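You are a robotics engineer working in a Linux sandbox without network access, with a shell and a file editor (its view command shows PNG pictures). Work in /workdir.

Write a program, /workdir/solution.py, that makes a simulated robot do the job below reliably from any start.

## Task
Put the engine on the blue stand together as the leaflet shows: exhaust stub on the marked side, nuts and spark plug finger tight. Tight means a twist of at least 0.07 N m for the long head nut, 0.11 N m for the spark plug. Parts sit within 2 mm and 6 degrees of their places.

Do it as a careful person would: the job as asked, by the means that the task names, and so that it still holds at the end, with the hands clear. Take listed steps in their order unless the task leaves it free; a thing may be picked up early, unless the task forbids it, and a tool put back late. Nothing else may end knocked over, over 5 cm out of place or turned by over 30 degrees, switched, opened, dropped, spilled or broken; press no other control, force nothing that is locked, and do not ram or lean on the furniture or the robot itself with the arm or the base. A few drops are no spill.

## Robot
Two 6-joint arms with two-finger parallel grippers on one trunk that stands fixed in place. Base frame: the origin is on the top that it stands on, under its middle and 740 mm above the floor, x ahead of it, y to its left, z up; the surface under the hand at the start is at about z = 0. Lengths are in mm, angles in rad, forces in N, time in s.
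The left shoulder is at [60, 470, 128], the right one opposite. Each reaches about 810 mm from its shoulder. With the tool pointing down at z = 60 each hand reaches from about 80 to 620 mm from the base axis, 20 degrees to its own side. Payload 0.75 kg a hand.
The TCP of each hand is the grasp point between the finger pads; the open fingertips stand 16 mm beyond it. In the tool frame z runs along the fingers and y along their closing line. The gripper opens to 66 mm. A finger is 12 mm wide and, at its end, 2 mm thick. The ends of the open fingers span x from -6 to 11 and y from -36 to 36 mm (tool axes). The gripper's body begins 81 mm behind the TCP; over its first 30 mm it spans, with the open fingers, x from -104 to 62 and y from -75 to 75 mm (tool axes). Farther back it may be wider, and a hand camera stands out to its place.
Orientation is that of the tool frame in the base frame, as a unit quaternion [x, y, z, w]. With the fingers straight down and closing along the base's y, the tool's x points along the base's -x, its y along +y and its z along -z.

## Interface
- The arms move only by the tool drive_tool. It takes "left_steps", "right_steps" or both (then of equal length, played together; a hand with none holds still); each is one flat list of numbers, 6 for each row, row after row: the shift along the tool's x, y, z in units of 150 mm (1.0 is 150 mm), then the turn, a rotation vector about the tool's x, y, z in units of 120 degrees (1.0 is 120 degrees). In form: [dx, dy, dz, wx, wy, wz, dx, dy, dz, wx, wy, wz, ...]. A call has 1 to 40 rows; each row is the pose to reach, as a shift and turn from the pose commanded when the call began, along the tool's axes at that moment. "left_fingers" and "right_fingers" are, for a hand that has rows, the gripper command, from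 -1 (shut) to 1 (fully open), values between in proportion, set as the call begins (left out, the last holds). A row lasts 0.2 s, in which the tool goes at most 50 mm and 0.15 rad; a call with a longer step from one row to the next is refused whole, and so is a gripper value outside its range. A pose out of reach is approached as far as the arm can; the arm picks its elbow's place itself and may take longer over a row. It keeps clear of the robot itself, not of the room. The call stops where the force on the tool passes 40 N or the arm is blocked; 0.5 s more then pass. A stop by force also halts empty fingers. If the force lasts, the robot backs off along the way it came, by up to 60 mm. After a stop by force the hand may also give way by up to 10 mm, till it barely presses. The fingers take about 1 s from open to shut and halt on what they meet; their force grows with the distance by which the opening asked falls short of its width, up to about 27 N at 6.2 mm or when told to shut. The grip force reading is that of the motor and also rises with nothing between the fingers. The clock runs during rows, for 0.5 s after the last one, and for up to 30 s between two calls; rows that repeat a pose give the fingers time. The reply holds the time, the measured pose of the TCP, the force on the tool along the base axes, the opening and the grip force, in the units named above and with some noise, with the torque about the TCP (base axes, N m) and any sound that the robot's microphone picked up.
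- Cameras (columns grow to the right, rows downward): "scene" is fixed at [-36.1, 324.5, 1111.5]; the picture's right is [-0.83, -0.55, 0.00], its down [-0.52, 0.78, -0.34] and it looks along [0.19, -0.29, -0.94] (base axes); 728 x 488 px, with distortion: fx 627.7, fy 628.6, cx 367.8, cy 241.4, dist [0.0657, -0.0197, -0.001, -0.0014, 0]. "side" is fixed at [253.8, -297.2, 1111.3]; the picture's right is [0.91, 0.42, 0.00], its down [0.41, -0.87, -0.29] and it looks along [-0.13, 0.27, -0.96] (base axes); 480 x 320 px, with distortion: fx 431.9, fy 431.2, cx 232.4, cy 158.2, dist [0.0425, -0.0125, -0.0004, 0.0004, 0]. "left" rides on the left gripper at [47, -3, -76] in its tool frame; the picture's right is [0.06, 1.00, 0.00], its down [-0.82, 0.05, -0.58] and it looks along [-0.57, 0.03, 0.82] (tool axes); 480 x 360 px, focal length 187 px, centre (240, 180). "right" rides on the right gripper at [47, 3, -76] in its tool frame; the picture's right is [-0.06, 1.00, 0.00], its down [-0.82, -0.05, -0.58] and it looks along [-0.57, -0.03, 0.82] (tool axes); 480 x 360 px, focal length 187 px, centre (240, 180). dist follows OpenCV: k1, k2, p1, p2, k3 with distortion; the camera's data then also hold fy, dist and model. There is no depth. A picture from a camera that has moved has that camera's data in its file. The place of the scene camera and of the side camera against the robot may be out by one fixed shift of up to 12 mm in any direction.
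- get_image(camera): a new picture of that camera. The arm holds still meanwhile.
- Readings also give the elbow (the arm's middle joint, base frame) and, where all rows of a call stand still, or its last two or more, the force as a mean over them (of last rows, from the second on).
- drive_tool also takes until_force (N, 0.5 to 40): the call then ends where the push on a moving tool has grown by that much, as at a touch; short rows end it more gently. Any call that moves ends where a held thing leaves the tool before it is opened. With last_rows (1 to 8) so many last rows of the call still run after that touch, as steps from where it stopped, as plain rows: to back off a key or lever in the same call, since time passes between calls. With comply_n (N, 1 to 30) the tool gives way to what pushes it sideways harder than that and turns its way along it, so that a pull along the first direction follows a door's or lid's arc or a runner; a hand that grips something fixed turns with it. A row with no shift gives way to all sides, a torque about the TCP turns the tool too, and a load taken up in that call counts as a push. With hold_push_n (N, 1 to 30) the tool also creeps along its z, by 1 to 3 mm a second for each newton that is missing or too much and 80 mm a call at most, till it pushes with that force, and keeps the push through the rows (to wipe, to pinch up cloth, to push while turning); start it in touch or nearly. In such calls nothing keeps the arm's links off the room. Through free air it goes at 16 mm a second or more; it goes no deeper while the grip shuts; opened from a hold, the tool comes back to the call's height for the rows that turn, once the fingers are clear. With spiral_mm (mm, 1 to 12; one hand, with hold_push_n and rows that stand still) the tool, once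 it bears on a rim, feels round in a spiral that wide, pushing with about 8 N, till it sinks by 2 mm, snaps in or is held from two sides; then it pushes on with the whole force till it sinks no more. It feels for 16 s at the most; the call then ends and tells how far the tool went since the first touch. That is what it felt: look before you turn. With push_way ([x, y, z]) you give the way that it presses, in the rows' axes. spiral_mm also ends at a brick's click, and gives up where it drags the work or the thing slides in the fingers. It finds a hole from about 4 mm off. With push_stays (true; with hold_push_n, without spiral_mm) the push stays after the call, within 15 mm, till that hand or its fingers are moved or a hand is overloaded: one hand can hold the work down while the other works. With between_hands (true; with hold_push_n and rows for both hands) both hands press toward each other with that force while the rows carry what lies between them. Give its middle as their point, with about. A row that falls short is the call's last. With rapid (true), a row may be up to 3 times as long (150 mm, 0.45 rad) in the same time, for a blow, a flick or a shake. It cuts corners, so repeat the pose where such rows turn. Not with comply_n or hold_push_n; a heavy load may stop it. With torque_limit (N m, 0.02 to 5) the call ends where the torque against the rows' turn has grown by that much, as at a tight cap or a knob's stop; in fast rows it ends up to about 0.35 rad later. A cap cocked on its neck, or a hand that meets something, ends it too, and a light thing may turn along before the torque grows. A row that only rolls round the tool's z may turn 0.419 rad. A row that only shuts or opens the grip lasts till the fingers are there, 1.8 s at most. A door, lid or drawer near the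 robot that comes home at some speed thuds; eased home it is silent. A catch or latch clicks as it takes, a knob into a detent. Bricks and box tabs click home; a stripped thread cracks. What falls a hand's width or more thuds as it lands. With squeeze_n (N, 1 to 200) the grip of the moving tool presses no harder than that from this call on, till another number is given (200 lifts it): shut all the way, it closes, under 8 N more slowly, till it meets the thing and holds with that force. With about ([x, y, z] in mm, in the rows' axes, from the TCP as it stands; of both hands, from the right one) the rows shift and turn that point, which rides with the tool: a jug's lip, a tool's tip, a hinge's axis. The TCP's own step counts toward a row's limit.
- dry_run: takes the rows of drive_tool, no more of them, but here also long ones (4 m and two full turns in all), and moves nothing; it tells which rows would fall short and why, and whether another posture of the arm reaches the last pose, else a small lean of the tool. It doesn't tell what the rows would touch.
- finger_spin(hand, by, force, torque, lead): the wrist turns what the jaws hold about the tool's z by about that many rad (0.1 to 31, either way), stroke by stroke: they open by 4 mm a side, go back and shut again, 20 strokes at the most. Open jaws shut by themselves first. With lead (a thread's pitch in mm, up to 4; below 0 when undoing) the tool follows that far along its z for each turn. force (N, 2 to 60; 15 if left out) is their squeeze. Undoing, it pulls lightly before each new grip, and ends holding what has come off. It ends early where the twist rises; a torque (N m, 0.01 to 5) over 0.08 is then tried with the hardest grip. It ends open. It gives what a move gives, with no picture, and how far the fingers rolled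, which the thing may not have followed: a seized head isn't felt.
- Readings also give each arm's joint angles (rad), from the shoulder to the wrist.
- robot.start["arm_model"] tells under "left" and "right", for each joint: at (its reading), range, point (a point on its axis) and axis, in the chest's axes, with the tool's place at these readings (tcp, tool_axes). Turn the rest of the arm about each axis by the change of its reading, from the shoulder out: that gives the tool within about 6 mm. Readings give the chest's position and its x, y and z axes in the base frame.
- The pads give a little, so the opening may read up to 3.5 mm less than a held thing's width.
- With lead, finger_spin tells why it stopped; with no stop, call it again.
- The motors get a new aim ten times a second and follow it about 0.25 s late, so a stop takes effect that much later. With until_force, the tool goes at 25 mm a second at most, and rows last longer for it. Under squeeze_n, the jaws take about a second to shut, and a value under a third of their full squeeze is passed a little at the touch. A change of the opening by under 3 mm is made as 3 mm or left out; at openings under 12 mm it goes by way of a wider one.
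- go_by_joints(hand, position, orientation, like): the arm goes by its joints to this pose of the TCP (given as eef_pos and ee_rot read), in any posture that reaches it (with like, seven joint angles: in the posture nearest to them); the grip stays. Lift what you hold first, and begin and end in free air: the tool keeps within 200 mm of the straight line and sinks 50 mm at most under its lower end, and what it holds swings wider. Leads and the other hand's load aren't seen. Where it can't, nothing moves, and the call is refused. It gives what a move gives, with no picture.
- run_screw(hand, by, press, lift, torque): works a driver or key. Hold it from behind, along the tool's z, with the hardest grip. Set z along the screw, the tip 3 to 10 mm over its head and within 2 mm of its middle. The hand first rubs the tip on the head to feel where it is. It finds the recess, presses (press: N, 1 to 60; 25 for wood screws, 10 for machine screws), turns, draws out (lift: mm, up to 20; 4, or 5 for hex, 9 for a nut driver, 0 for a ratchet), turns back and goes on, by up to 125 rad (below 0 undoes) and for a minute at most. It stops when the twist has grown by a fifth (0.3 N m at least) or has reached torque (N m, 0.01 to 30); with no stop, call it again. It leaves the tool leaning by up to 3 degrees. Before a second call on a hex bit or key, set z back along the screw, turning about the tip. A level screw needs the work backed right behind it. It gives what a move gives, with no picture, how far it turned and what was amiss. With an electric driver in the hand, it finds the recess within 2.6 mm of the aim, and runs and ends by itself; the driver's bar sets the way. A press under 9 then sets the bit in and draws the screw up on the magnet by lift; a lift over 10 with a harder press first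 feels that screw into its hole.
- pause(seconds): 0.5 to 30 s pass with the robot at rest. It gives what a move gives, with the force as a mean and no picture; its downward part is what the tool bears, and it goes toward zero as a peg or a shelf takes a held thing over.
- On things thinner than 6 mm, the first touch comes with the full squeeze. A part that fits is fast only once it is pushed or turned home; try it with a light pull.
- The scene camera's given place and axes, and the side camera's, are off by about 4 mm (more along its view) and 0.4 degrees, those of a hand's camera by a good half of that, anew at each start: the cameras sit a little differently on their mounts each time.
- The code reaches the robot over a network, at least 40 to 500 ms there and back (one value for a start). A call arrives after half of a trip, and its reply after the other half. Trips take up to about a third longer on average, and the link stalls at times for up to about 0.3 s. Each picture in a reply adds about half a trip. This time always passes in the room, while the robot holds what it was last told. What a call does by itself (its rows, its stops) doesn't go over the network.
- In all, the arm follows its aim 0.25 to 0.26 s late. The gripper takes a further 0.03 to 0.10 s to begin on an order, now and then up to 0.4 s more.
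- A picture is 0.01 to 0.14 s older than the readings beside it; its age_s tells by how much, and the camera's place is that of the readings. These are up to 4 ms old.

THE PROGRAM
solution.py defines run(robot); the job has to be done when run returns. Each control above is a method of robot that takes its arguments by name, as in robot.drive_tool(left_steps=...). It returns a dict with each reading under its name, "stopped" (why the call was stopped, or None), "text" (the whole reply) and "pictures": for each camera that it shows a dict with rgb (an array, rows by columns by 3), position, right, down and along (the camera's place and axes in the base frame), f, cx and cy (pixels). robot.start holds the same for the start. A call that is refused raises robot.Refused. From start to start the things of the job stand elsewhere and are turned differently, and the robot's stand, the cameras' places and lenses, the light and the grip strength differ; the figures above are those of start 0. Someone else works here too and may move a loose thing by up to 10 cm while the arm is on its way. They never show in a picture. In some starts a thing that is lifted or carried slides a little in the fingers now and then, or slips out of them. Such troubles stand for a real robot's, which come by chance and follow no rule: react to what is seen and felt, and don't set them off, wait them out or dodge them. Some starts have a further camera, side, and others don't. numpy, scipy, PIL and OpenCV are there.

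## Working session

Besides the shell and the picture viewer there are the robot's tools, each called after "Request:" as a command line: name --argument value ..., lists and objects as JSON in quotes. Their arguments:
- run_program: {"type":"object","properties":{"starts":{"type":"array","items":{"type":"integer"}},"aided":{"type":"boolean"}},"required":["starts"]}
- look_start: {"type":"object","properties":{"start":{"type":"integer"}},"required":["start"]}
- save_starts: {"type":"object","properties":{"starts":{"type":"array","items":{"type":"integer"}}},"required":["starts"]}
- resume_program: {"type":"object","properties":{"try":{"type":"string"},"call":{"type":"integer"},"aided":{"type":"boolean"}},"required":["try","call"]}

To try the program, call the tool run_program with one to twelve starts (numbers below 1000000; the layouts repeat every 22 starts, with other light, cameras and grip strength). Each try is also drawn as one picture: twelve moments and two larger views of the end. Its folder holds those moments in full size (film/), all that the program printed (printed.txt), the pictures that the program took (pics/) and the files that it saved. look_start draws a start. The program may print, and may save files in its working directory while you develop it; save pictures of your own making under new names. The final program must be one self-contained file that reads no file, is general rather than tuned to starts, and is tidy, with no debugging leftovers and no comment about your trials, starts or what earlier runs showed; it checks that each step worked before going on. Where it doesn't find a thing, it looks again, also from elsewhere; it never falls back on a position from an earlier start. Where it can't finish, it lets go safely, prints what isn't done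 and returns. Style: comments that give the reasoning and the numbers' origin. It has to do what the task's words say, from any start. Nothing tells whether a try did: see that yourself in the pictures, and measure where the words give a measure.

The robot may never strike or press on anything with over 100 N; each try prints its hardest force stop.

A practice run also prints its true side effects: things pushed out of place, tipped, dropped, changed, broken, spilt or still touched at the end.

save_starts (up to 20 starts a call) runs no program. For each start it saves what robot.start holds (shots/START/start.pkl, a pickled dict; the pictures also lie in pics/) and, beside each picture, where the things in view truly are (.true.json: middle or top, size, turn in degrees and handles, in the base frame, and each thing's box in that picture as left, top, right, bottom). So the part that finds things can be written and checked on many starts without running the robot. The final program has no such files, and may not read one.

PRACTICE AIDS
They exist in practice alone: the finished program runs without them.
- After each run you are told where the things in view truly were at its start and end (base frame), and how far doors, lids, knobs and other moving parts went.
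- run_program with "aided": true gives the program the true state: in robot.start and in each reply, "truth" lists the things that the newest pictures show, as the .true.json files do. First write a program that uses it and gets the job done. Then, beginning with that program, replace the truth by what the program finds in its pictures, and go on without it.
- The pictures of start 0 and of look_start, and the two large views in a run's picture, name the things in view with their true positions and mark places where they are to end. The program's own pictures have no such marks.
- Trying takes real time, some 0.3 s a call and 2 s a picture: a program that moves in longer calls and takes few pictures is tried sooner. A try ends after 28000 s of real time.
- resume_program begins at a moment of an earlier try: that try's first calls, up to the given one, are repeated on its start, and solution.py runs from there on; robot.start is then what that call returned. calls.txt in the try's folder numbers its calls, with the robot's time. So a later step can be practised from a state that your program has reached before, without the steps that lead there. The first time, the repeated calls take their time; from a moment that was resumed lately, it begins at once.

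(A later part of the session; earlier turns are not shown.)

```bash
cd /workdir; cat src/30_view.py src/40_arm.py
```

```text
# ------------------------------------------------------------------ pictures

class View:
    """One picture, and the fitting of shapes to its edges."""

    def __init__(self, picture):
        self.rgb = picture['rgb']
        self.focal = np.array([picture['f'], picture.get('fy', picture['f'])], float)
        self.centre = np.array([picture['cx'], picture['cy']], float) - .5
        self.dist = np.array(picture.get('dist', np.zeros(5)), float)
        axes = np.array([picture[k] for k in ('right', 'down', 'along')], float).T
        self.place = pose(picture['position'], Rotation.from_matrix(axes).as_matrix())
        # Dividing by the picture's mean level makes the edge thresholds hold in any light.
        self.image = cv2.GaussianBlur(self.rgb.astype(np.float32), (0, 0), .6)
        self.image *= 100 / max(30., float(np.mean(self.image)))
        self.size = np.array(self.rgb.shape[1::-1])
        self._slopes = None

    def project(self, points):
        xy = points[:, :2] / np.maximum(points[:, 2:], 1.)
        if self.dist.any():
            k1, k2, p1, p2, k3 = self.dist
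            x, y = xy.T
            r2 = np.minimum(x * x + y * y, 1.5)
            k = 1 + r2 * (k1 + r2 * (k2 + r2 * k3))
            xy = np.c_[x * k + 2 * p1 * x * y + p2 * (r2 + 2 * x * x),
                       y * k + p1 * (r2 + 2 * y * y) + 2 * p2 * x * y]
        return xy * self.focal + self.centre

    def sample(self, uv):
        uv = uv.astype(np.float32)
        return cv2.remap(self.image, uv[..., 0], uv[..., 1], cv2.INTER_LINEAR, borderMode=cv2.BORDER_REPLICATE)

    def sight(self, shape, T, covers=(), border=3):
        """The edge points of a shape at T (camera frame) that should show."""
        e = shape.edges
        P = e[:, :3].copy()
        rods = e[:, 6] != 0
        to_eye = inv(T)[:2, 3] - P[rods, :2]
        far = np.linalg.norm(to_eye, axis=1, keepdims=True)
        r = e[rods, 6:7]
        cos = np.minimum(abs(r) / far, 1.)
        P[rods, :2] += (abs(r) * cos * to_eye + r * np.sqrt(1 - cos ** 2) * to_eye[:, ::-1] * [-1, 1]) / far
        X = apply(T, P)
        uv = self.project(X)
        along = self.project(X + .05 * e[:, 3:6] @ T[:3, :3].T) - uv
        # An edge that runs toward the camera has no direction in the picture.
        length = np.linalg.norm(along, axis=1)
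        true_length = length * X[:, 2] / (.05 * self.focal[0])
        keep = (X[:, 2] > 15) & (uv > border).all(1) & (uv < self.size - 1 - border).all(1) & (true_length > .15)
        keep[keep] = ~hidden(X[keep], shape.placed(T)) & ~hidden(X[keep], covers, -.7)
        normal = np.c_[along[keep, 1], -along[keep, 0]] / length[keep, None]
        return P[keep], uv[keep], normal, e[keep, 7], e[keep, 8] * np.minimum(1., true_length[keep])

    def _strength(self, uv, normal, sign, offsets):
        """How sharply the colour changes across each edge, at offsets along its normal."""
        line = uv[:, None] + normal[:, None] * np.r_[offsets[0] - .5, offsets, offsets[-1] + .5][None, :, None]
        side = (normal[:, ::-1] * [-1, 1])[:, None]
        profile = (self.sample(line - side) + self.sample(line) + self.sample(line + side)) / 3
        step = profile[:, 2:] - profile[:, :-2]
        grey = step.mean(2)
        colour = np.linalg.norm(step - grey[..., None], axis=2)
        grey = np.where(grey * sign[:, None] < 0, 0, grey)
        return np.sqrt(grey ** 2 + 2 * colour ** 2)

    def match(self, uv, normal, sign, reach):
        """Offset of the likeliest edge from each point, and how much it is worth (0 to 1)."""
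        offsets = np.arange(-math.ceil(2 * reach) - 1, math.ceil(2 * reach) + 2) / 2
        g = self._strength(uv, normal, sign, offsets)
        mid = g[:, 1:-1]
        peak = (mid >= g[:, :-2]) & (mid > g[:, 2:])
        merit = peak * mid / (mid + 12) * np.exp(-(offsets[1:-1] / reach) ** 2)
        k, i = merit.argmax(1) + 1, np.arange(len(g))
        a, b, c = g[i, k - 1], g[i, k], g[i, k + 1]
        offset = offsets[k] + .25 * np.clip((a - c) / np.minimum(a - 2 * b + c, -1e-6), -1, 1)
        return offset, peak[i, k - 1] * b ** 2 / (b ** 2 + 25)

    def refine(self, shape, T, prior, root, covers=(), reaches=(3, 3, 2, 2, 1.5, 1.5)):
        """Fit T to the edges, held near prior.

        root @ untwist(inv(prior) @ T) is the departure in standard deviations.
        Gives the pose, the share of edge points that were found, and the
        information matrix of a twist in the shape's frame.
        """
        share, info = 0., root.T @ root
        for reach in reaches:
            P, uv, normal, sign, weight = self.sight(shape, T, covers)
            if len(P) < 8:
                return T, 0., info
            offset, worth = self.match(uv, normal, sign, reach)
            J = np.stack([((self.project(apply(T @ twist(d), P)) - uv) * normal).sum(1) / 1e-4
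                          for d in np.eye(6) * 1e-4], 1)
            away, step = root @ untwist(inv(prior) @ T), np.zeros(6)
            for _ in range(4):
                miss = offset - J @ step
                # 1 px for each point: neighbours err alike, so they don't average down fully.
                w = weight * worth / (1 + (miss / (.3 * reach)) ** 2) ** 2
                info = J.T @ (w[:, None] * J) + root.T @ root
                step = np.linalg.solve(info, J.T @ (w * offset) - root.T @ away)
            T = T @ twist(step)
            share = float((weight * worth * np.exp(-(miss / .8) ** 2)).sum() / weight.sum())
        return T, share, info

    def slopes(self):
        """For 16 directions, a map (0 to 1) of edges that get brighter that way."""
        if self._slopes is None:
            gx, gy = (cv2.Sobel(self.image, cv2.CV_32F, *d, scale=.125) for d in ((1, 0), (0, 1)))
            mx, my = gx.mean(2), gy.mean(2)
            cx, cy = gx - mx[..., None], gy - my[..., None]
            total = mx ** 2 + my ** 2 + 2 * (cx ** 2 + cy ** 2).sum(2) + 1e-6
            maps = []
            for a in np.arange(16) * math.pi / 8:
                c, s = math.cos(a), math.sin(a)
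                part = np.maximum(mx * c + my * s, 0) ** 2 + 2 * ((cx * c + cy * s) ** 2).sum(2)
                maps.append((part / total) ** 3 * part / (part + 40))
            maps += [np.maximum(maps[k], maps[k + 8]) for k in range(8)]
            # Taking off the local mean keeps busy places from matching everything.
            self._slopes = [cv2.GaussianBlur(m, (0, 0), .8) - .7 * cv2.GaussianBlur(m, (0, 0), 5) for m in maps]
        return self._slopes

    def search(self, shape, T, reach, covers=(), most=350):
        """Slide the shape's outline up to reach px over the picture: best score and slide."""
        P, uv, normal, sign, weight = self.sight(shape, T, covers, border=-reach // 2)
        if len(P) < 8:
            return -1., np.zeros(2)
        pick = np.linspace(0, len(P) - 1, min(most, len(P))).astype(int)
        angle = np.round(np.arctan2(normal[:, 1], normal[:, 0]) * 8 / math.pi).astype(int)
        layer = np.where(sign == 0, 16 + angle % 8, (angle + 8 * (sign < 0)) % 16)
        maps, n = self.slopes(), 2 * reach + 1
        total = np.zeros((n, n), np.float32)
        for i in pick:
            u, v = np.round(uv[i]).astype(int) - reach
            patch = maps[layer[i]][max(v, 0):max(v + n, 0), max(u, 0):max(u + n, 0)]
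            total[max(-v, 0):max(-v, 0) + patch.shape[0], max(-u, 0):max(-u, 0) + patch.shape[1]] += weight[i] * patch
        v, u = np.unravel_index(total.argmax(), total.shape)
        return float(total[v, u] / weight[pick].sum()), np.array([u - reach, v - reach])

    def find(self, shape, prior, cov, covers):
        """As refine(), but first searching as far as cov lets the shape stray in the picture."""
        root = np.linalg.cholesky(np.linalg.inv(cov)).T
        P, uv = self.sight(shape, prior, covers, border=-30)[:2]
        if len(P) < 8:
            return prior, 0., root.T @ root
        ways = np.linalg.inv(root)
        moves = np.stack([self.project(apply(prior @ twist(way * 1e-3), P)) - uv for way in ways.T], 2) / 1e-3
        stray = math.sqrt((moves ** 2).sum() / len(P) / 2)
        starts = [prior]
        if stray > 1.2:
            # search() covers slides; the three strongest other changes of the outline are tried in steps of 2 px.
            slide = np.linalg.pinv(moves.mean(0))
            warps = (moves - moves.mean(0)) @ (np.eye(6) - slide @ moves.mean(0))
            _, sizes, axes = np.linalg.svd(warps.reshape(-1, 6) / math.sqrt(len(P)), full_matrices=False)
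            counts = np.minimum((4, 2, 1), np.round(2.2 * sizes[:3] / 2)).astype(int)
            tries = []
            for amounts in itertools.product(*(np.arange(-n, n + 1) * 2.2 / (n + .5) for n in counts)):
                step = amounts @ axes[:3]
                score, by = self.search(shape, prior @ twist(ways @ step), int(min(60, 3 + 3 * stray)), covers)
                tries.append((score, step + slide @ by))
            for _, step in sorted(tries, key=lambda t: -t[0])[:4]:
                for _ in range(2):
                    step = step + slide @ self.search(shape, prior @ twist(ways @ step), 5, covers)[1]
                starts.append(prior @ twist(ways @ step))
        reaches = (4, 3, 3, 2, 2, 1.5, 1.5) if stray > 1.2 else (3, 2, 2, 1.5, 1.5)
        fits = [self.refine(shape, T, prior, root, covers, reaches) for T in starts]
        # A fit that lies many standard deviations off has to be that much clearer to count.
        fits = [(T, share - .003 * np.sum((root @ untwist(inv(prior) @ T)) ** 2), info) for T, share, info in fits]
        return max(fits, key=lambda fit: fit[1])

    def on_level(self, place, uv, z):
        """Where the ray through a pixel meets the level z, for the camera at place."""
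        ray = place[:3, :3] @ np.r_[(uv - self.centre) / self.focal, 1]
        return place[:3, 3] + ray * (z - place[2, 3]) / min(ray[2], -1e-3)

    def sweep(self, place, shape, z, yaws, area, covers):
        """The likeliest poses, best first, of a shape that stands on the level z within area (x, y ranges)."""
        back, middle = inv(place), shape.edges[:, :3].mean(0)
        sparse = Shape().join(shape)
        sparse.edges = shape.edges[::1 + len(shape.edges) // 260]
        radius = np.linalg.norm(shape.edges[:, :2] - middle[:2], axis=1).mean()

        def slid(T, reach, covers=()):
            score, by = self.search(sparse, back @ T, reach, covers)
            uv = self.project(apply(back @ T, [middle]))[0]
            return score, pose(self.on_level(place, uv + by, z + middle[2]) - self.on_level(place, uv, z + middle[2])) @ T

        tries = []
        for uv in itertools.product(*(range(0, n + 30, 60) for n in self.size)):
            spot = self.on_level(place, np.array(uv), z + middle[2])
            if all(lo - 50 < v < hi + 50 for v, (lo, hi) in zip(spot, area)):
                # Neighbouring turns differ by about 4 px at the outline.
                step = np.clip(math.degrees(4 * apply(back, spot)[2] / self.focal[0] / radius), 3, 15)
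                for yaw in np.arange(*yaws, step):
                    tries.append((*slid(upright(*spot[:2], z, yaw) @ shift(*-middle[:2]), 32), step))
        found = []
        for _, T, step in sorted(tries, key=lambda t: -t[0])[:14]:
            turns = [T @ shift(*middle) @ turn('z', step * k / 4) @ shift(*-middle) for k in range(-2, 3)]
            T = back @ max((slid(t, 6) for t in turns), key=lambda t: t[0])[1]
            # The whole shape counts, so that a scrap of it in view can't pass for a find.
            T, share, _ = self.refine(shape, T, T, np.diag(1 / spread((10, 10, 3), (.3, .3, 5))), covers)
            seen = len(self.sight(shape, T, covers)[0]) / max(1, len(self.sight(shape, T, border=-10000)[0]))
            found.append((share * min(1., .3 + seen), place @ T))
        return sorted(found, key=lambda f: -f[0])


# ------------------------------------------------------------------ the arms
# Link sizes and joint ranges are those of robot.start["arm_model"].

SIDES = {'left': -1, 'right': 1}
DOWN = turn('y', 180)
UPPER_ARM, FOREARM, HAND = math.hypot(60, 300), 300., 200.
ELBOW_BEND = math.degrees(math.atan2(60, 300))
# The robot won't swing an arm past 76.3 degrees toward its mast. The other limits leave room for the
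# lead against friction and keep off the stretched elbow and the straight wrist.
LOWEST = np.array([-60, -95, 22, -170, 10, -173])
HIGHEST = np.array([75.6, 66, 174, 170, 124.5, 173])


def links(side, q):
    """Elbow and tool frames at the joint angles q."""
    s = SIDES[side]
    elbow = shift(60, -470 * s, 128) @ turn('z', s * q[0]) @ turn('y', q[1]) @ shift(60, 0, 300) @ turn('y', q[2] - 90)
    wrist = elbow @ shift(FOREARM) @ turn('x', s * q[3]) @ turn('y', q[4]) @ turn('x', s * q[5])
    return elbow, wrist @ shift(HAND) @ turn('y', 90)


def joints(side, T):
    """The joint angles for a tool pose, elbow up; out of reach they give a stretched elbow."""
    s = SIDES[side]
    w = T[:3, 3] - HAND * T[:3, 2] - (60, -470 * s, 128)
    bend = math.acos(np.clip((w @ w - UPPER_ARM ** 2 - FOREARM ** 2) / (2 * UPPER_ARM * FOREARM), -1, 1))
    rise = math.atan2(math.hypot(w[0], w[1]), w[2]) - math.atan2(FOREARM * math.sin(bend), UPPER_ARM + FOREARM * math.cos(bend))
    swing, rise, bend = np.degrees([math.atan2(w[1], w[0]), rise, bend])
    M = (turn('z', swing) @ turn('y', rise + bend - 90)).T[:3, :3] @ (T @ turn('y', -90))[:3, :3]
    wrist = np.degrees([s * math.atan2(M[1, 0], -M[2, 0]), math.acos(np.clip(M[0, 0], -1, 1)), s * math.atan2(M[0, 1], M[0, 2])])
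    return np.r_[s * swing, rise - ELBOW_BEND, bend + ELBOW_BEND, wrist]


def slack(q):
    """Degrees to the nearest limit."""
    return float(min((q - LOWEST).min(), (HIGHEST - q).min()))


def paced(side, path, mm=34., degrees=5.7):
    """A path of joint angles cut into rows of even length, without its start."""
    path = np.vstack([np.linspace(a, b, 2 + int(abs(b - a).max() / 3), endpoint=False) for a, b in zip(path, path[1:])] + [path[-1]])
    tools = [links(side, q)[1] for q in path]
    rows = np.cumsum([0] + [max(np.divide(gap(a, b), (mm, degrees))) + 1e-9 for a, b in zip(tools, tools[1:])])
    marks = np.linspace(0, rows[-1], 1 + math.ceil(rows[-1]))[1:]
    return np.stack([np.interp(marks, rows, joint) for joint in path.T], 1)


class Arm:
    """One arm as its motors know it.

    A joint comes to rest at its aim, plus a sag, less its friction in the way
    that it last moved. Both are learned from each move and added to the aim.
    """

    # How the joints scatter about that from call to call (degrees), from stepping them to and fro.
    SCATTER = np.array([.07, .1, .16, .13, .17, .13])

    def __init__(self, robot, side):
        self.robot, self.side = robot, side
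        self.read(robot.start)
        self.sag = np.array([0, .7, .5, 0, 0, 0])
        self.friction = np.array([.3, .55, .2, .1, .1, .12])
        self.doubt = np.tile(np.diag([.2, .1]) ** 2, (6, 1, 1))
        self.aim, self.way = self.q - self.sag, np.zeros(6)

    def read(self, reply):
        def get(name):
            return reply[self.side + '_' + name]
        self.reply, self.stopped = reply, reply['stopped']
        self.q = joints(self.side, pose(get('eef_pos'), Rotation.from_quat(get('ee_rot')).as_matrix()))
        self.width, self.force = get('grip_width'), np.array(get('contact_force'))

    def send(self, aims, **options):
        """Drive through the aims, 20 rows a call so that no turn nears half a circle."""
        for k in range(0, len(aims), 20):
            back = inv(links(self.side, self.aim)[1])
            rows = [untwist(back @ links(self.side, a)[1]) / spread(150, 120) for a in aims[k:k + 20]]
            self.read(self.robot.drive_tool(**{self.side + '_steps': np.ravel(rows).tolist()}, **options))
            self.aim = self.q.copy() if self.stopped else aims[k:k + 20][-1]
            if self.stopped:
                return False
        return True

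    def drive(self, rows, dwell=1, free=True, **options):
        """Follow rows of joint readings; free says that nothing is expected to hold the arm back."""
        start, passed, aims = self.q, self.q, []
        for row in rows:
            # A joint changes its way once it has to go back by more than the readings' grain.
            moves = abs(row - passed) > .05
            self.way = np.where(moves, np.sign(row - passed), self.way)
            passed = np.where(moves, row, passed)
            aims.append(row - self.sag + self.friction * self.way)
        done = self.send(np.array(aims + aims[-1:] * dwell), **options)
        if done and free:
            self.learn(rows[-1], abs(rows[-1] - start).max())
        return done

    def learn(self, goal, travel):
        """A Kalman step for each joint; sag and friction change with the posture."""
        self.doubt += np.diag([.025 ** 2 + min(.2, .006 * travel) ** 2, min(.05, .002 * travel) ** 2])
        for j in range(6):
            h = np.array([1, -self.way[j]])
            gain = self.doubt[j] @ h / (h @ self.doubt[j] @ h + self.SCATTER[j] ** 2)
            step = gain * np.clip(self.q[j] - goal[j], -1, 1)
            self.sag[j] += step[0]
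            self.friction[j] = np.clip(self.friction[j] + step[1], 0, 1.2)
            self.doubt[j] -= np.outer(gain, h @ self.doubt[j])

    def fingers(self, width, squeeze=200.):
        """The command runs from -1 (shut) to 1 (66 mm)."""
        self.send([self.aim], **{self.side + '_fingers': float(np.clip(width / 33 - 1, -1, 1))}, squeeze_n=squeeze)
```

```bash
cd /workdir; cat src/50_world.py src/60_hand.py
```

```text
# ------------------------------------------------------------------ what is where

# The hand cameras in the tool frame: the mean of their given places over many pictures.
MOUNTS = {'left': twist([47.2, -2.8, -75.85, -.4896, -.4626, 1.4591]),
          'right': twist([47.2, 2.8, -75.85, -.4684, -.4975, 1.5748])}
# How far the joints stray from reading + offset (degrees): what a fit of many hand pictures leaves over.
PLAY = np.array([.06, .08, .08, .15, .15, .15])


def kind(name):
    return name.rstrip(' 0123456789')


class World:
    """One Kalman filter over all that is uncertain, fed with pictures.

    The readings miss the hand by several degrees, but by nearly constant
    offsets of the joints. So the filter holds these offsets, a small play that
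    changes as the arm moves, the cameras' mounts, and the pose of each thing
    on what carries it: the bench, another thing or a hand.
    """

    def __init__(self, arms):
        self.arms = arms
        self.parent, self.value, self.slot = {}, {}, {}
        self.cov = np.zeros((0, 0))
        self.last_q = {side: arm.q for side, arm in arms.items()}
        for side in arms:
            self.put(side + ' offset', None, np.zeros(6), [.6, .6, .6, 2.6, 2.6, 2.6])
            self.put(side + ' play', None, np.zeros(6), PLAY)
            self.put(side + ' camera', side, MOUNTS[side], spread((1.2, 1.2, 4), .25))

    def put(self, name, parent, value, sigma):
        """Start an estimate anew."""
        if name not in self.slot:
            self.slot[name] = slice(len(self.cov), len(self.cov) + 6)
            self.cov = np.pad(self.cov, (0, 6))
        self.parent[name], self.value[name] = parent, value
        self.cov[self.slot[name]] = self.cov[:, self.slot[name]] = 0
        self.loosen(name, sigma)

    def loosen(self, name, sigma):
        self.cov[self.slot[name], self.slot[name]] += np.diag(np.square(sigma))

    def hand_over(self, name, parent, sigma):
        self.put(name, parent, inv(self.where(parent)) @ self.where(name), sigma)

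    def forget(self, name):
        self.parent[name] = None

    def follow(self):
        """The play is renewed within about 15 degrees of a joint's travel."""
        for side, arm in self.arms.items():
            keep, s = math.exp(-.02 - abs(arm.q - self.last_q[side]).max() / 15), self.slot[side + ' play']
            self.value[side + ' play'] = self.value[side + ' play'] * keep
            self.cov[s] *= keep
            self.cov[:, s] *= keep
            self.loosen(side + ' play', PLAY * math.sqrt(1 - keep ** 2))
            self.last_q[side] = arm.q

    def error(self, side):
        return self.value[side + ' offset'] + self.value[side + ' play']

    def where(self, name):
        if name == 'bench':
            return np.eye(4)
        if name in SIDES:
            return links(name, self.arms[name].q + self.error(name))[1]
        return self.where(self.parent[name]) @ self.value[name]

    def reading_for(self, side, T):
        """What the joints read when the tool truly is at T."""
        return joints(side, T) - self.error(side)

    def chain(self, name):
        if name in SIDES:
            return [name + ' offset', name + ' play']
        return [] if name == 'bench' else [name] + self.chain(self.parent[name])

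    def things(self):
        return [name for name, parent in self.parent.items() if parent and kind(name) in SHAPES]

    def carried_by(self, name):
        return [n for n in self.things() if self.parent[n] == name]

    def shape(self, name, others=()):
        """The shape of a thing or gripper in its own frame, with some others joined to it."""
        own = gripper_shape(self.arms[name].width) if name in SIDES else SHAPES[kind(name)]
        whole = Shape().join(own)
        for other in others:
            whole.join(SHAPES[kind(other)], inv(self.where(name)) @ self.where(other))
        return whole

    def covers(self, camera, skip):
        """The solids that may hide something, in the camera's frame."""
        back = inv(self.where(camera))
        solids = robot_shape().placed(back)
        for name in set(self.things() + list(SIDES)) - set(skip):
            solids += self.shape(name).placed(back @ self.where(name))
        return solids

    def nudge(self, name, step):
        old = self.value[name]
        self.value[name] = old + step if old.ndim == 1 else old @ twist(step)
        return old

    def expect(self, camera, name):
        """A thing's pose in a camera, and its derivative by the filter's state."""
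        T = inv(self.where(camera)) @ self.where(name)
        H = np.zeros((6, len(self.cov)))
        for key in set(self.chain(camera)) ^ set(self.chain(name)):
            for k, step in enumerate(np.eye(6) * 1e-5):
                old = self.nudge(key, step)
                H[:, self.slot[key].start + k] = untwist(inv(T) @ inv(self.where(camera)) @ self.where(name)) / 1e-5
                self.value[key] = old
        return T, H

    def see(self, view, camera, name, others=(), least=.4):
        """Look for a thing (as one with others) where it should be, and take in what shows.

        Gives the share of its edges that were found; under least, nothing is taken in.
        """
        shape, covers = self.shape(name, others), self.covers(camera, [name, *others])
        prior, H = self.expect(camera, name)
        # The last term stands for the errors of the shape itself, which more pictures don't remove.
        cov = H @ self.cov @ H.T + np.diag(spread(.1, .1) ** 2)
        T, share, info = view.find(shape, prior, cov, covers)
        if share >= least:
            gain = self.cov @ H.T @ np.linalg.inv(cov)
            step = gain @ untwist(inv(prior) @ T)
            for key, s in self.slot.items():
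                self.nudge(key, step[s])
            self.cov -= gain @ (cov - np.linalg.inv(info)) @ gain.T
            self.cov = (self.cov + self.cov.T) / 2
        return share


class Room:
    """The room for one arm to move in, as the world is believed to be now."""

    def __init__(self, world, side, width, skip=(), laden=True):
        self.world, self.side = world, side
        self.hand = camera_shape().join(gripper_shape(width))
        held = world.carried_by(side)
        for name in held if laden else ():
            self.hand.join(SHAPES[kind(name)], world.value[name])
        self.hand_solids = stacked(self.hand.solids)
        scene = Shape().join(robot_shape())
        for name in set(world.things() + list(SIDES)) - {side, *held, *skip}:
            scene.join(world.shape(name), world.where(name))
        self.solids, self.skin = stacked(scene.solids), scene.skin

    def around(self, T):
        """Clearance of the gripper, and what it holds, at the true tool pose T."""
        middle = apply(T, (0, 0, -80))
        solids = self.solids[(self.solids @ np.r_[middle, 1]).max(1) < 200]
        near = self.skin[np.linalg.norm(self.skin - middle, axis=1) < 200]
        own = apply(T, self.hand.skin)
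        return min(own[:, 2].min(), distance(own, solids), distance(apply(inv(T), near), self.hand_solids))

    def at(self, q):
        """Clearance of hand and forearm (30 mm thick from its axis) at joint readings q."""
        elbow, tool = links(self.side, q + self.world.error(self.side))
        forearm = apply(elbow, np.linspace((0, 0, 0), (FOREARM, 0, 0), 10))
        return min(self.around(tool), distance(forearm, self.solids) - 30)

    def route(self, a, b, margin=22.):
        """Rows from a to b that keep the margin (near the ends, what can be had there), or None.

        Straight lines in joint angles never pass a limit. Detours lift the arm at shoulder or elbow.
        """
        ends = [(links(self.side, q)[1], self.at(q)) for q in (a, b)]

        def clear(path):
            for q in paced(self.side, path, 14, 5):
                T = links(self.side, q)[1]
                if self.at(q) < min([margin] + [.6 * room - .5 + .1 * gap(T, end)[0] for end, room in ends]):
                    return False
            return True

        def lifted(q, mm):
            up = joints(self.side, shift(0, 0, mm) @ links(self.side, q)[1])
            return np.clip(up if slack(up) > 0 else q - np.array([0, mm / 8, 0, 0, 0, 0]), LOWEST, HIGHEST)

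        chance = np.random.default_rng(0)
        paths = [[a, b]] + [[a, lifted(a, i), lifted(b, j), b] for i in (0, 40, 100, 180, 280) for j in (0, 40, 100, 180, 280)]
        for _ in range(150):
            up, down = lifted(a, chance.uniform(0, 150)), lifted(b, chance.uniform(0, 150))
            between = (up + down) / 2 + chance.normal((-10, -10, -10, 0, 0, 0), (15, 15, 15, 15, 15, 40))
            paths.append([a, up, np.clip(between, LOWEST, HIGHEST), down, b])
        paths.sort(key=lambda path: np.abs(np.diff(path, axis=0) * (2, 2, 2, 1, 1, 1)).max(1).sum())
        return next((paced(self.side, path) for path in paths if clear(path)), None)


# ------------------------------------------------------------------ a hand and its camera

class Trouble(Exception):
    """Something went wrong that a new attempt may mend."""


class Hand:
    """Moves one arm by true poses, as the world's filter knows them."""

    def __init__(self, world, side):
        self.world, self.side, self.arm = world, side, world.arms[side]
        self.camera, self.home = side + ' camera', self.arm.q
        self.view = View(self.arm.robot.start['pictures'][side])
        world.see(self.view, self.camera, side)

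    def tool(self):
        return self.world.where(self.side)

    def reading(self, T):
        return self.world.reading_for(self.side, T)

    def room(self, width=None, **options):
        return Room(self.world, self.side, self.arm.width if width is None else width, **options)

    def snap(self):
        self.world.follow()
        self.view = View(self.arm.robot.get_image(camera=self.side)['pictures'][self.side])
        self.world.see(self.view, self.camera, self.side, least=.6)

    def see(self, name, others=(), **options):
        return self.world.see(self.view, self.camera, name, others, **options)

    def look(self, *names):
        """Take a picture and find these things in it, in turn; gives their shares."""
        self.snap()
        return [self.see(name) for name in names]

    def travel(self, q, **options):
        rows = self.room(**options).route(self.arm.q, q)
        if rows is None:
            raise Trouble(f'no free way for the {self.side} arm')
        if not self.arm.drive(rows):
            raise Trouble(f'the {self.side} arm was stopped: {self.arm.stopped}')

    def go(self, T, **options):
        self.travel(self.reading(T), **options)

    def follow(self, poses, **options):
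        rows = np.array([self.reading(T) for T in poses])
        return self.arm.drive(np.clip(rows, LOWEST - .5, HIGHEST + .5), **options)

    def slide(self, T, pace=10., **options):
        """Along a straight line, pace mm a row."""
        start = self.tool()
        step = untwist(inv(start) @ T)
        n = math.ceil(max(np.divide(gap(start, T), (pace, 4.))) + 1e-6)
        return self.follow([start @ twist(step * k / n) for k in range(1, n + 1)], **options)

    def sink(self, T, heights, **options):
        """Straight down the line over T; the first row puts the tool on that line."""
        return self.follow([shift(0, 0, h) @ T for h in heights], **options)

    def lift(self, mm, **options):
        return self.slide(shift(0, 0, mm) @ self.tool(), **options)

    def miss(self, T, point):
        """How far a point that rides with the tool is from where it would be at T."""
        return apply(self.tool(), point) - apply(T, point)

    def shows(self, T, name, place, covers):
        """How much of a thing at place the camera would see from the tool pose T (0 to 1)."""
        seen = inv(T @ self.world.value[self.camera]) @ place
        shape = SHAPES[kind(name)]
        return self.view.sight(shape, seen, covers)[4].sum() / shape.edges[:, 8].sum()

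    def viewpoints(self, point, far, tilts=(-45, -30, -15, 0, 15)):
        """Joint readings, nearest first, that put a point into the picture's free upper half, far mm off."""
        room, found = self.room(), []
        ahead = apply(self.world.value[self.camera], np.array([0, -.45, .89]) * far)
        for yaw, tilt in itertools.product(range(0, 360, 20), tilts):
            q = self.reading(upright(*point, yaw) @ turn('y', tilt) @ DOWN @ shift(*-ahead))
            if slack(q) > 2 and room.at(q) > (far - 100) / 3:
                found.append(q)
        return sorted(found, key=lambda q: abs(q - self.arm.q).max())
```

```bash
cd /workdir; cat src/70_grips.py src/80_job.py; cat dev/hooks.py dev/build.py dev/x1.py dev/x3.py dev/show.py dev/off.py
```

```text
# ------------------------------------------------------------------ grips

@dataclasses.dataclass
class Grip:
    """How a part is pinched. The tool may tilt about the closing line without spoiling the pinch."""
    spot: tuple                    # the middle of the pinch, in the part's frame turned by one of the yaws
    width: float
    yaws: range                    # of the closing line, from the part's y
    period: int                    # the part fits its place again after this turn
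    spare: float = 10.             # the fingers open this much wider
    squeeze: float = 200.
    pad: tuple = (4.5, 0, 13.5)    # the point of the pads that meets the spot: 2.5 mm in from the tips
    tilts: range = range(-45, 41, 5)

    def at(self, yaw, tilt):
        """The tool's pose in the part's frame."""
        return turn('z', yaw) @ shift(*self.spot) @ turn('y', tilt) @ DOWN @ shift(*np.negative(self.pad))


GRIPS = {
    'dowel': Grip((0, 0, 10), 9.4, range(0, 360, 15), 15),
    'base gasket': Grip((0, 28.05, .5), 7.9, range(90, 360, 180), 90),
    'cylinder': Grip((0, 33, 70), 26, range(0, 360, 180), 360, spare=12),
    'head gasket': Grip((0, 26.25, .5), 11.5, range(90, 360, 180), 90),
    'head': Grip((0, 0, 18.5), 51.8, range(90, 360, 180), 180, spare=3),
    'washer': Grip((0, 0, 1), 14.1, range(0, 360, 15), 15),
    'nut': Grip((0, 0, 10), 11, range(30, 360, 60), 15, pad=(1.5, 0, 11)),
    'plug': Grip((0, 0, 26), 20.8, range(30, 360, 60), 15, pad=(0, 0, 11)),
}


@dataclasses.dataclass
class Seat:
    """Where a kind of part belongs on the crankcase, and how far over that it first meets the engine."""
    kind: str
    place: np.ndarray
    entry: float

    @property
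    def hover(self):
        """The rise from which it can be carried in over the studs."""
        return STUD_TOP + 18 - self.place[2, 3]


@dataclasses.dataclass
class Plan:
    hand: Hand
    hold: np.ndarray    # the tool in the part's frame
    place: np.ndarray   # the part in the crankcase's frame
    drop: float         # how far over its seat the part has to be let go
    merit: float


def plan_for(hand, name, seat):
    """The best way for one hand to bring a part to a seat, or None."""
    world, grip = hand.world, GRIPS[kind(name)]
    part, engine = world.where(name), world.where('crankcase')
    room = hand.room(grip.width + grip.spare, skip=[name])
    fingers = gripper_shape(grip.width).placed(inv(world.value[hand.camera]))
    known = {}

    def ease(T, heights):
        """At most 1: the least of the joints' slack and the clearance along a rise, each by its due."""
        qs = [hand.reading(shift(0, 0, h) @ T) for h in heights]
        worst = min(1., min(map(slack, qs)) / 3)
        return worst if worst < 0 else min(worst, min(map(room.at, qs)) / 3 - .3)

    def placing(T):
        key = T.round(1).tobytes()
        if key not in known:
            drop = seat.entry - 4
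            merit = ease(T, (seat.hover, seat.entry, drop))
            while merit > 0 and drop > 0 and ease(T, [max(0, drop - 2)]) > .25:
                drop = max(0, drop - 2)
            if merit > 0:
                known[key] = merit + hand.shows(shift(0, 0, seat.entry) @ T, 'crankcase', engine, fingers) - drop / 50, drop
        return known.setdefault(key, (-9, 0))

    plans = []
    for yaw, tilt in itertools.product(grip.yaws, grip.tilts):
        hold = grip.at(yaw, tilt)
        taking = ease(part @ hold, (0, 15, 45))
        for spin in range(0, 360, grip.period) if taking > 0 else ():
            merit, drop = placing(engine @ seat.place @ turn('z', spin) @ hold)
            plans.append(Plan(hand, hold, seat.place @ turn('z', spin), drop, merit + taking - abs(tilt) / 60))
    return max((p for p in plans if p.merit > -5), key=lambda p: p.merit, default=None)


def seat_at(part, x, y, z, entry=STUD_TOP, yaw=0):
    return Seat(part, upright(x, y, z, yaw), entry - z)


CYLINDER_TOP = 1 - SPIGOT + CYLINDER_HEIGHT      # each gasket is 1 mm thick
HEAD_TOP = CYLINDER_TOP + 1 + HEAD_HEIGHT
# The leaflet's order. Turned by -90 degrees, the cylinder has its stub over the mark.
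SEATS = ([seat_at('dowel', x, y, -6.5) for x, y in DOWEL_STUDS]
         + [seat_at('base gasket', 0, 0, 0), seat_at('cylinder', 0, 0, 1 - SPIGOT, STUD_TOP - SPIGOT, -90),
            seat_at('head gasket', 0, 0, CYLINDER_TOP), seat_at('head', 0, 0, CYLINDER_TOP + 1, yaw=-90)]
         + [seat_at('washer', x, y, HEAD_TOP) for x, y in STUDS]
         + [seat_at('nut', x, y, HEAD_TOP + 2) for x, y in STUDS]
         + [seat_at('plug', 0, 0, HEAD_TOP - 12.4, HEAD_TOP)])


# ------------------------------------------------------------------ the job

BENCH = ((-50, 550), (-550, 550))
# For each thing that stands on the bench: the level of its origin, its turns, and the share of
# its edges over which a find is sure (wrong places reach about 0.55).
STANDING = {'crankcase': (DECK, (-45, 45)), 'board': (0, (-180, 180)), 'rest': (0, (-180, 0)),
            'cylinder': (0, (-180, 0)), 'head': (0, (-180, 0)), 'leaflet': (0, (-135, -45))}
LOADS = {'board': ON_BOARD, 'rest': ON_REST}


class Job:
    def __init__(self, robot):
        self.robot = robot
        self.world = World({side: Arm(robot, side) for side in SIDES})
        self.hands = {side: Hand(self.world, side) for side in SIDES}

    def survey(self):
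        world = self.world
        views = {name + ' camera': View(picture) for name, picture in self.robot.start['pictures'].items() if name not in SIDES}
        for camera, view in views.items():
            world.put(camera, 'bench', view.place, spread(8, .4))
        for name, (z, yaws) in STANDING.items():
            shape = Shape().join(SHAPES[name])
            for part, T in LOADS.get(name, ()):
                shape.join(SHAPES[part], T)
            finds = []
            for camera, view in views.items():
                finds += view.sweep(world.where(camera), shape, z, yaws, BENCH, world.covers(camera, [name]))[:1]
                if finds and finds[-1][0] > .62:
                    break
            share, T = max(finds, key=lambda f: f[0])
            print(name, round(share, 2), T[:3, 3].round(), round(heading(T)))
            world.put(name, 'bench', upright(*T[:2, 3], z, heading(T)), spread((12, 12, .5), (.2, .2, 3)))
            for k, (part, T) in enumerate(LOADS.get(name, ())):
                world.put(f'{part} {k}' if name == 'board' else part, name, T, spread((.5, .5, .2), (.3, .3, 2)))
            for camera, view in views.items():
                world.see(view, camera, name, world.carried_by(name))

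    def calibrate(self, hand):
        """Look at the crankcase from several sides, each time from nearer."""
        used = [hand.home]
        for far in (260, 200, 170):
            spots = hand.viewpoints(apply(self.world.where('crankcase'), (0, 0, 50)), far)
            q = max(spots, key=lambda q: min(50, min(abs(q - u)[3:].max() for u in used)) - .1 * abs(q - hand.arm.q).max())
            used.append(q)
            hand.travel(q)
            hand.look('crankcase')

    def spare(self, part):
        """The parts of a kind that aren't on the engine yet."""
        return [n for n in self.world.things() if kind(n) == part and self.world.parent[n] != 'crankcase']

    def landmarks(self):
        return ['crankcase'] + [n for n in self.world.carried_by('crankcase') if n in ('cylinder', 'head')]

    def use(self, hand):
        """Clear the other arm away."""
        for other in self.hands.values():
            if other is not hand and abs(other.arm.q - other.home).max() > 5:
                other.travel(other.home)

    def choose(self, seat):
        plans = [(plan_for(hand, name, seat), name) for hand in self.hands.values() for name in self.spare(seat.kind)]
        plans = [p for p in plans if p[0]]
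        if not plans:
            raise Trouble(f'no hand reaches both the {seat.kind} and its place')
        return max(plans, key=lambda p: p[0].merit)

    def take(self, plan, name):
        world, hand, grip = self.world, plan.hand, GRIPS[kind(name)]
        base = world.parent[name]

        def look():
            hand.snap()
            if base != 'bench':
                hand.see(base, world.carried_by(base))
            return hand.see(name)

        hand.arm.fingers(grip.width + grip.spare)
        hand.go(shift(0, 0, 45) @ world.where(name) @ plan.hold)
        look()
        hand.slide(shift(0, 0, 18) @ world.where(name) @ plan.hold)
        look()
        hand.sink(world.where(name) @ plan.hold, np.linspace(16, 0, 6))
        look()
        if np.linalg.norm(hand.miss(world.where(name) @ plan.hold, grip.pad)) > 1:
            hand.slide(world.where(name) @ plan.hold)
        hand.arm.fingers(0, grip.squeeze)
        world.follow()
        world.hand_over(name, hand.side, spread(.8, 2))
        look()
        hand.lift(40)
        world.loosen(name, spread(.4, 2))
        hand.look(name)

    def offset(self, plan, name):
        """A part's pose in the frame of its place."""
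        return inv(self.world.where('crankcase') @ plan.place) @ self.world.where(name)

    def goal(self, plan, name):
        """The tool's pose that seats what it holds."""
        return self.world.where('crankcase') @ plan.place @ inv(self.world.value[name])

    def watch(self, hand, name, mm=.3, degrees=1.5):
        self.world.loosen(name, spread(mm, degrees))
        return hand.look(*self.landmarks(), name)[-1]

    def set_on(self, plan, name, seat):
        """Bring the held part over its seat and down through the entry."""
        hand = plan.hand
        hand.go(shift(0, 0, seat.hover) @ self.goal(plan, name))
        self.watch(hand, name, 1, 3)
        hand.slide(shift(0, 0, seat.entry + 10) @ self.goal(plan, name))
        for attempt in range(6):
            hand.sink(self.goal(plan, name), seat.entry + np.linspace(9, 3.5, 3))
            self.watch(hand, name)
            print('over', self.offset(plan, name)[:3, 3], lean(self.offset(plan, name)))
            hand.sink(self.goal(plan, name), seat.entry + np.array([3, 2.3, 1.6, .9, .2, -.5, -1.2, -2, -3, -4.5, -6]), free=False)
            self.watch(hand, name, .5, 3)
            print('after', self.offset(plan, name)[:3, 3] - (0, 0, seat.entry), lean(self.offset(plan, name)), hand.arm.force)
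            if self.offset(plan, name)[2, 3] < seat.entry - 2.5:
                return
            hand.lift(10, free=False)
        raise Trouble(f'the {seat.kind} did not go on')

    def lower(self, plan, name):
        hand = plan.hand
        while (height := self.offset(plan, name)[2, 3]) > plan.drop + 1.5:
            aim = max(plan.drop, height - 30)
            hand.sink(self.goal(plan, name), np.linspace(height, aim, 2 + int((height - aim) / 5))[1:], free=False)
            self.watch(hand, name)
            print('lower', aim, self.offset(plan, name)[:3, 3], lean(self.offset(plan, name)), hand.arm.force)
            if self.offset(plan, name)[2, 3] > height - 1:
                break

    def let_go(self, plan, name, seat):
        world, hand, grip = self.world, plan.hand, GRIPS[kind(name)]
        hand.arm.fingers(grip.width + grip.spare)
        world.put(name, 'crankcase', plan.place, spread((.5, .5, 1.5), 1))
        hand.look(*self.landmarks(), name)
        print('let go', self.offset(plan, name)[:3, 3], lean(self.offset(plan, name)))
        hand.lift(seat.hover - plan.drop)
        hand.look(*self.landmarks(), name)
        print('clear', self.offset(plan, name)[:3, 3], lean(self.offset(plan, name)))


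def run(robot):
    job = Job(robot)
    job.survey()


# ---- development hooks
import pickle, os, time, traceback
np.set_printoptions(suppress=True, linewidth=220, precision=2)


class Tap:
    def __init__(s, robot, calls=0):
        s._r, s.start, s.Refused, s.calls, s.t, s.log = robot, robot.start, robot.Refused, calls, 0, []

    def __getattr__(s, name):
        f = getattr(s._r, name)
        def g(**kw):
            r = f(**kw)
            s.calls += 1
            s.t = r.get('time_s', s.t)
            s.log.append((s.calls, name, kw, {k: v for k, v in r.items() if k != 'pictures'}))
            if name not in ('drive_tool', 'get_image') or r.get('stopped') or 'sound' in r['text'] or 'reach' in r['text'] or 'hear' in r['text']:
                print('   #%d %s:' % (s.calls, name), {k: v for k, v in kw.items() if 'steps' not in k}, r.get('stopped'), '|', ' '.join(l for l in r['text'].split('\n') if not l.startswith(('left_', 'right_', 'chest')))[:700])
            return r
        return g


def state(job_or_world):
    w = getattr(job_or_world, 'world', job_or_world)
    return dict(parent=dict(w.parent), value={k: v.copy() for k, v in w.value.items()}, slot=dict(w.slot), cov=w.cov.copy(), last_q=dict(w.last_q),
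                arms={s: {k: (v.copy() if hasattr(v, 'copy') else v) for k, v in vars(a).items() if k not in ('robot', 'reply')} for s, a in w.arms.items()})


def restore(w, st):
    for k in ('parent', 'value', 'slot', 'cov', 'last_q'):
        setattr(w, k, st[k])
    for s, a in w.arms.items():
        vars(a).update(st['arms'][s])


TAP = [None]
LOOKS = []
_see = World.see
def see(self, view, camera, name, others=(), **kw):
    before = inv(self.where(camera)) @ self.where(name)
    if not hasattr(view, 'rec'):
        st = state(self); st['cov'] = st['cov'].astype(np.float32)
        view.rec = dict(call=TAP[0].calls, camera=camera, before=st, png=cv2.imencode('.png', view.rgb)[1], focal=view.focal, centre=view.centre, dist=view.dist, seen=[])
        LOOKS.append(view.rec)
    share = _see(self, view, camera, name, others, **kw)
    after = inv(self.where(camera)) @ self.where(name)
    view.rec['seen'].append((name, list(others), share))
    view.rec['after'] = {k: v.copy() for k, v in self.value.items()}, dict(self.parent)
    if name not in SIDES or share < .6:
        d = untwist(inv(before) @ after) / spread(1, 1)
        print('   #%d see %s %s%s %.2f moved %s' % (TAP[0].calls, camera[0], name, '+' * bool(others), share, d))
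    return share
World.see = see

_drive = Arm.drive
def drive(self, rows, *a, **kw):
    q0 = self.q
    r = _drive(self, rows, *a, **kw)
    A, B, C = (links(self.side, q)[1] for q in (q0, rows[-1], self.q))
    print('   #%d t%.0f %s n%d by %s miss %s dq %s F %s' % (TAP[0].calls, TAP[0].t, self.side[0], len(rows), B[:3, 3] - A[:3, 3], C[:3, 3] - B[:3, 3], self.q - rows[-1], self.force))
    return r
Arm.drive = drive

_fingers = Arm.fingers
def fingers(self, width, *a, **kw):
    A = links(self.side, self.q)[1]
    r = _fingers(self, width, *a, **kw)
    print('   #%d t%.0f %s fingers %.1f -> %.1f force %.1f moved %s' % (TAP[0].calls, TAP[0].t, self.side[0], width, self.width, self.reply[self.side + '_grasp_force'], links(self.side, self.q)[1][:3, 3] - A[:3, 3]))
    return r
Arm.fingers = fingers


def mark(job, label, **extra):
    print('== mark', label, 'call', TAP[0].calls, 't', TAP[0].t, flush=True)
    own = {k: v for k, v in vars(job).items() if k not in ('robot', 'world', 'hands')}
    pickle.dump(dict(state=state(job), calls=TAP[0].calls, own=own, homes={s: h.home for s, h in job.hands.items()}, extra=extra,
                     pictures={s: TAP[0].start['pictures'][s] for s in SIDES}), open('mark_%04d.pkl' % TAP[0].calls, 'wb'))


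def resumed(robot, blob):
    import base64, zlib
    m = pickle.loads(zlib.decompress(base64.b64decode(blob)))
    TAP[0].calls = m['calls']
    true_start = robot.start
    robot.start = dict(m['base'], pictures=m['pictures'])
    job = Job(robot)
    restore(job.world, m['state'])
    vars(job).update(m['own'])
    for s, h in job.hands.items():
        h.home = m['homes'][s]
    return job, m['extra']


def wrapped(main):
    def run(robot):
        TAP[0] = Tap(robot)
        t0 = time.time()
        try:
            main(TAP[0])
        except Exception:
            print(traceback.format_exc())
        print('calls', TAP[0].calls, 'robot s', TAP[0].t, 'real s %.0f' % (time.time() - t0), 'cpu %.0f' % time.process_time())
        pickle.dump(LOOKS, open('looks.pkl', 'wb'))
        pickle.dump(TAP[0].log, open('calls.pkl', 'wb'))
    return run
"""build.py [final | exp.py [mark.pkl]]"""
import sys,glob,pickle,zlib,base64
src=''.join(open(f).read() for f in sorted(glob.glob('/workdir/src/*.py')))
if sys.argv[1]!='final':
    src+=open('/workdir/dev/hooks.py').read()
    if len(sys.argv)>2:
        m=pickle.load(open(sys.argv[2],'rb')); b=pickle.load(open('/workdir/shots/0/start.pkl','rb')); b.pop('pictures'); m['base']=b
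        src+='\nBLOB=%r\n'%base64.b64encode(zlib.compress(pickle.dumps(m))).decode()
        print('resume at call',m['calls'])
    src+='\n'+open(sys.argv[1]).read()
open('/workdir/solution.py','w').write(src)
compile(src,'solution.py','exec')
def main(robot):
    job = Job(robot)
    job.survey()
    for side in ('left', 'right'):
        hand = job.hands[side]
        job.use(hand)
        job.calibrate(hand)
    for seat in SEATS[:3]:
        mark(job, seat.kind)
        plan, name = job.choose(seat)
        print('plan', name, plan.hand.side, plan.drop, plan.merit, lean(plan.hold @ DOWN), plan.hold[2, 0])
        job.use(plan.hand)
        job.take(plan, name)
        mark(job, 'taken', plan=(plan.hand.side, plan.hold, plan.place, plan.drop), name=name)
        job.set_on(plan, name, seat)
        job.lower(plan, name)
        job.let_go(plan, name, seat)
    mark(job, 'end')
run = wrapped(main)
def main(robot):
    job, extra = resumed(robot, BLOB)
    hand = job.hands['right']; arm = hand.arm; world = job.world; name = 'dowel 0'
    def goal(z, dx=0, dy=0):
        return world.where('crankcase') @ shift(dx, dy, z + 7) @ extra['seat'] @ inv(world.value[name])
    def rel():
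        T = inv(world.where('crankcase') @ extra['seat']) @ world.where(name)
        return '%s lean %.1f' % (T[:3, 3] - (0, 0, 7), lean(T))
    hand.go(goal(STUD_TOP + 18))
    hand.look('crankcase', name)
    point = world.value[name][:3, 3]
    for dx, dy in ((0, 0), (1.2, 0), (0, 1.2), (-2, 0), (0, -2), (2.8, 0), (0, 2.8), (0, 0)):
        hand.slide(goal(STUD_TOP + 3, dx, dy))
        world.loosen(name, spread(.3, 2))
        hand.look('crankcase', name)
        hand.settle(goal(STUD_TOP + 2, dx, dy), point, .5)
        print('before', dx, dy, rel())
        hand.slide(goal(STUD_TOP - 6, dx, dy), pace=2, free=False)
        world.loosen(name, spread(.5, 4))
        hand.look('crankcase', name)
        print('after', rel(), arm.force)
        if (dx, dy) == (0, 0) and TAP[0].calls > 80: break
        hand.lift(10, pace=4, free=False)
    mark(job, 'on', **extra)
    for z in (80, 50, 20, extra['drop'] - 7):
        hand.slide(goal(z), free=False)
        world.loosen(name, spread(.3, 2))
        hand.look('crankcase', name)
        print('down', z, rel(), arm.force)
    arm.fingers(19)
    world.put(name, 'crankcase', extra['seat'], spread((.5, .5, 2), 1))
    hand.look('crankcase', name)
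    print(rel())
    hand.slide(hand.tool() @ shift(0, 0, -30))
    hand.look('crankcase', name)
    print(rel())
    mark(job, 'dowel done')
run = wrapped(main)
"""show.py run call call ... : overlays of the looks"""
from dbg import *
globals().update(load('1','2','3','4','5'))
def world_of(rec,after=True):
    class R: start=pickle.load(open('/workdir/shots/0/start.pkl','rb'))
    W=World({s:Arm(R,s) for s in SIDES}); st=rec['before']
    for k in('parent','value','slot','last_q'): setattr(W,k,dict(st[k]))
    W.cov=st['cov'].astype(float)
    for s,a in W.arms.items(): vars(a).update(st['arms'][s])
    if after: W.value,W.parent=map(dict,rec['after'])
    return W
def view_of(rec):
    return View(dict(rgb=cv2.imdecode(rec['png'],1),f=rec['focal'][0],fy=rec['focal'][1],cx=rec['centre'][0]+.5,cy=rec['centre'][1]+.5,dist=rec['dist'],position=[0,0,0],right=[1,0,0],down=[0,1,0],along=[0,0,1]))
def looks(run): return pickle.load(open(glob.glob('/workdir/runs/%03d*/looks.pkl'%int(run))[0],'rb'))
if __name__=='__main__':
    L=looks(sys.argv[1]); ims=[]; box=eval(os.environ.get('BOX','(140,40,340,240)')); size=int(os.environ.get('SZ',480)); raw=os.environ.get('RAW')
    for rec in L:
        if len(sys.argv)==2 or str(rec['call']) in sys.argv[2:]:
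            W=world_of(rec); v=view_of(rec); c=rec['camera']
            items=[(W.shape(n,o),inv(W.where(c))@W.where(n),W.covers(c,[n]+o)) for n,o,s in rec['seen'] if W.parent.get(n,1)]
            lab='%d '%rec['call']+' '.join('%s %.2f'%(n[:5],s) for n,o,s in rec['seen'][1:])
            if raw!='only': ims.append(overlay(v,items,box=box,size=size,label=lab))
            if raw: ims.append(overlay(v,[],box=box,size=size,label=lab))
    montage(ims,min(len(ims),1920//size))
# a perfect arm without pictures, to shake out slips in the code
from dbg import *
import time
g={}; exec(open('/workdir/solution.py').read(),g); globals().update({k:v for k,v in g.items() if not k.startswith('__')})
class Fake:
    class Refused(Exception): pass
    def __init__(s,i):
        s.start=pickle.load(open(f'/workdir/shots/{i}/start.pkl','rb')); s.r={k:v for k,v in s.start.items() if k!='pictures'}
        s.cmd={h:links(h,joints(h,pose(s.r[h+'_eef_pos'],Rotation.from_quat(s.r[h+'_ee_rot']).as_matrix()))-np.array([0,.7,.5,0,0,0]))[1] for h in SIDES}
    def get_image(s,camera):
        p=dict(s.start['pictures'][camera]); p['rgb']=p['rgb']*0+100
        return dict(pictures={camera:p},text='',stopped=None)
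    def drive_tool(s,**kw):
        for h in SIDES:
            if h+'_steps' in kw:
                rows=np.reshape(kw[h+'_steps'],(-1,6))*spread(150,120); last=np.eye(4)
                for r in rows:
                    d,a=gap(last,twist(r)); assert d<50 and a<8.5,(d,a); last=twist(r)
                s.cmd[h]=s.cmd[h]@last; T=links(h,joints(h,s.cmd[h])+np.array([0,.7,.5,0,0,0]))[1]
                s.r[h+'_eef_pos']=T[:3,3]; s.r[h+'_ee_rot']=Rotation.from_matrix(T[:3,:3]).as_quat()
            if h+'_fingers' in kw: s.r[h+'_grip_width']=33*(kw[h+'_fingers']+1)
        return dict(s.r,text='')
if __name__=='__main__':
    os.makedirs('/tmp/off',exist_ok=True); os.chdir('/tmp/off'); run(Fake(int(sys.argv[1])))
```

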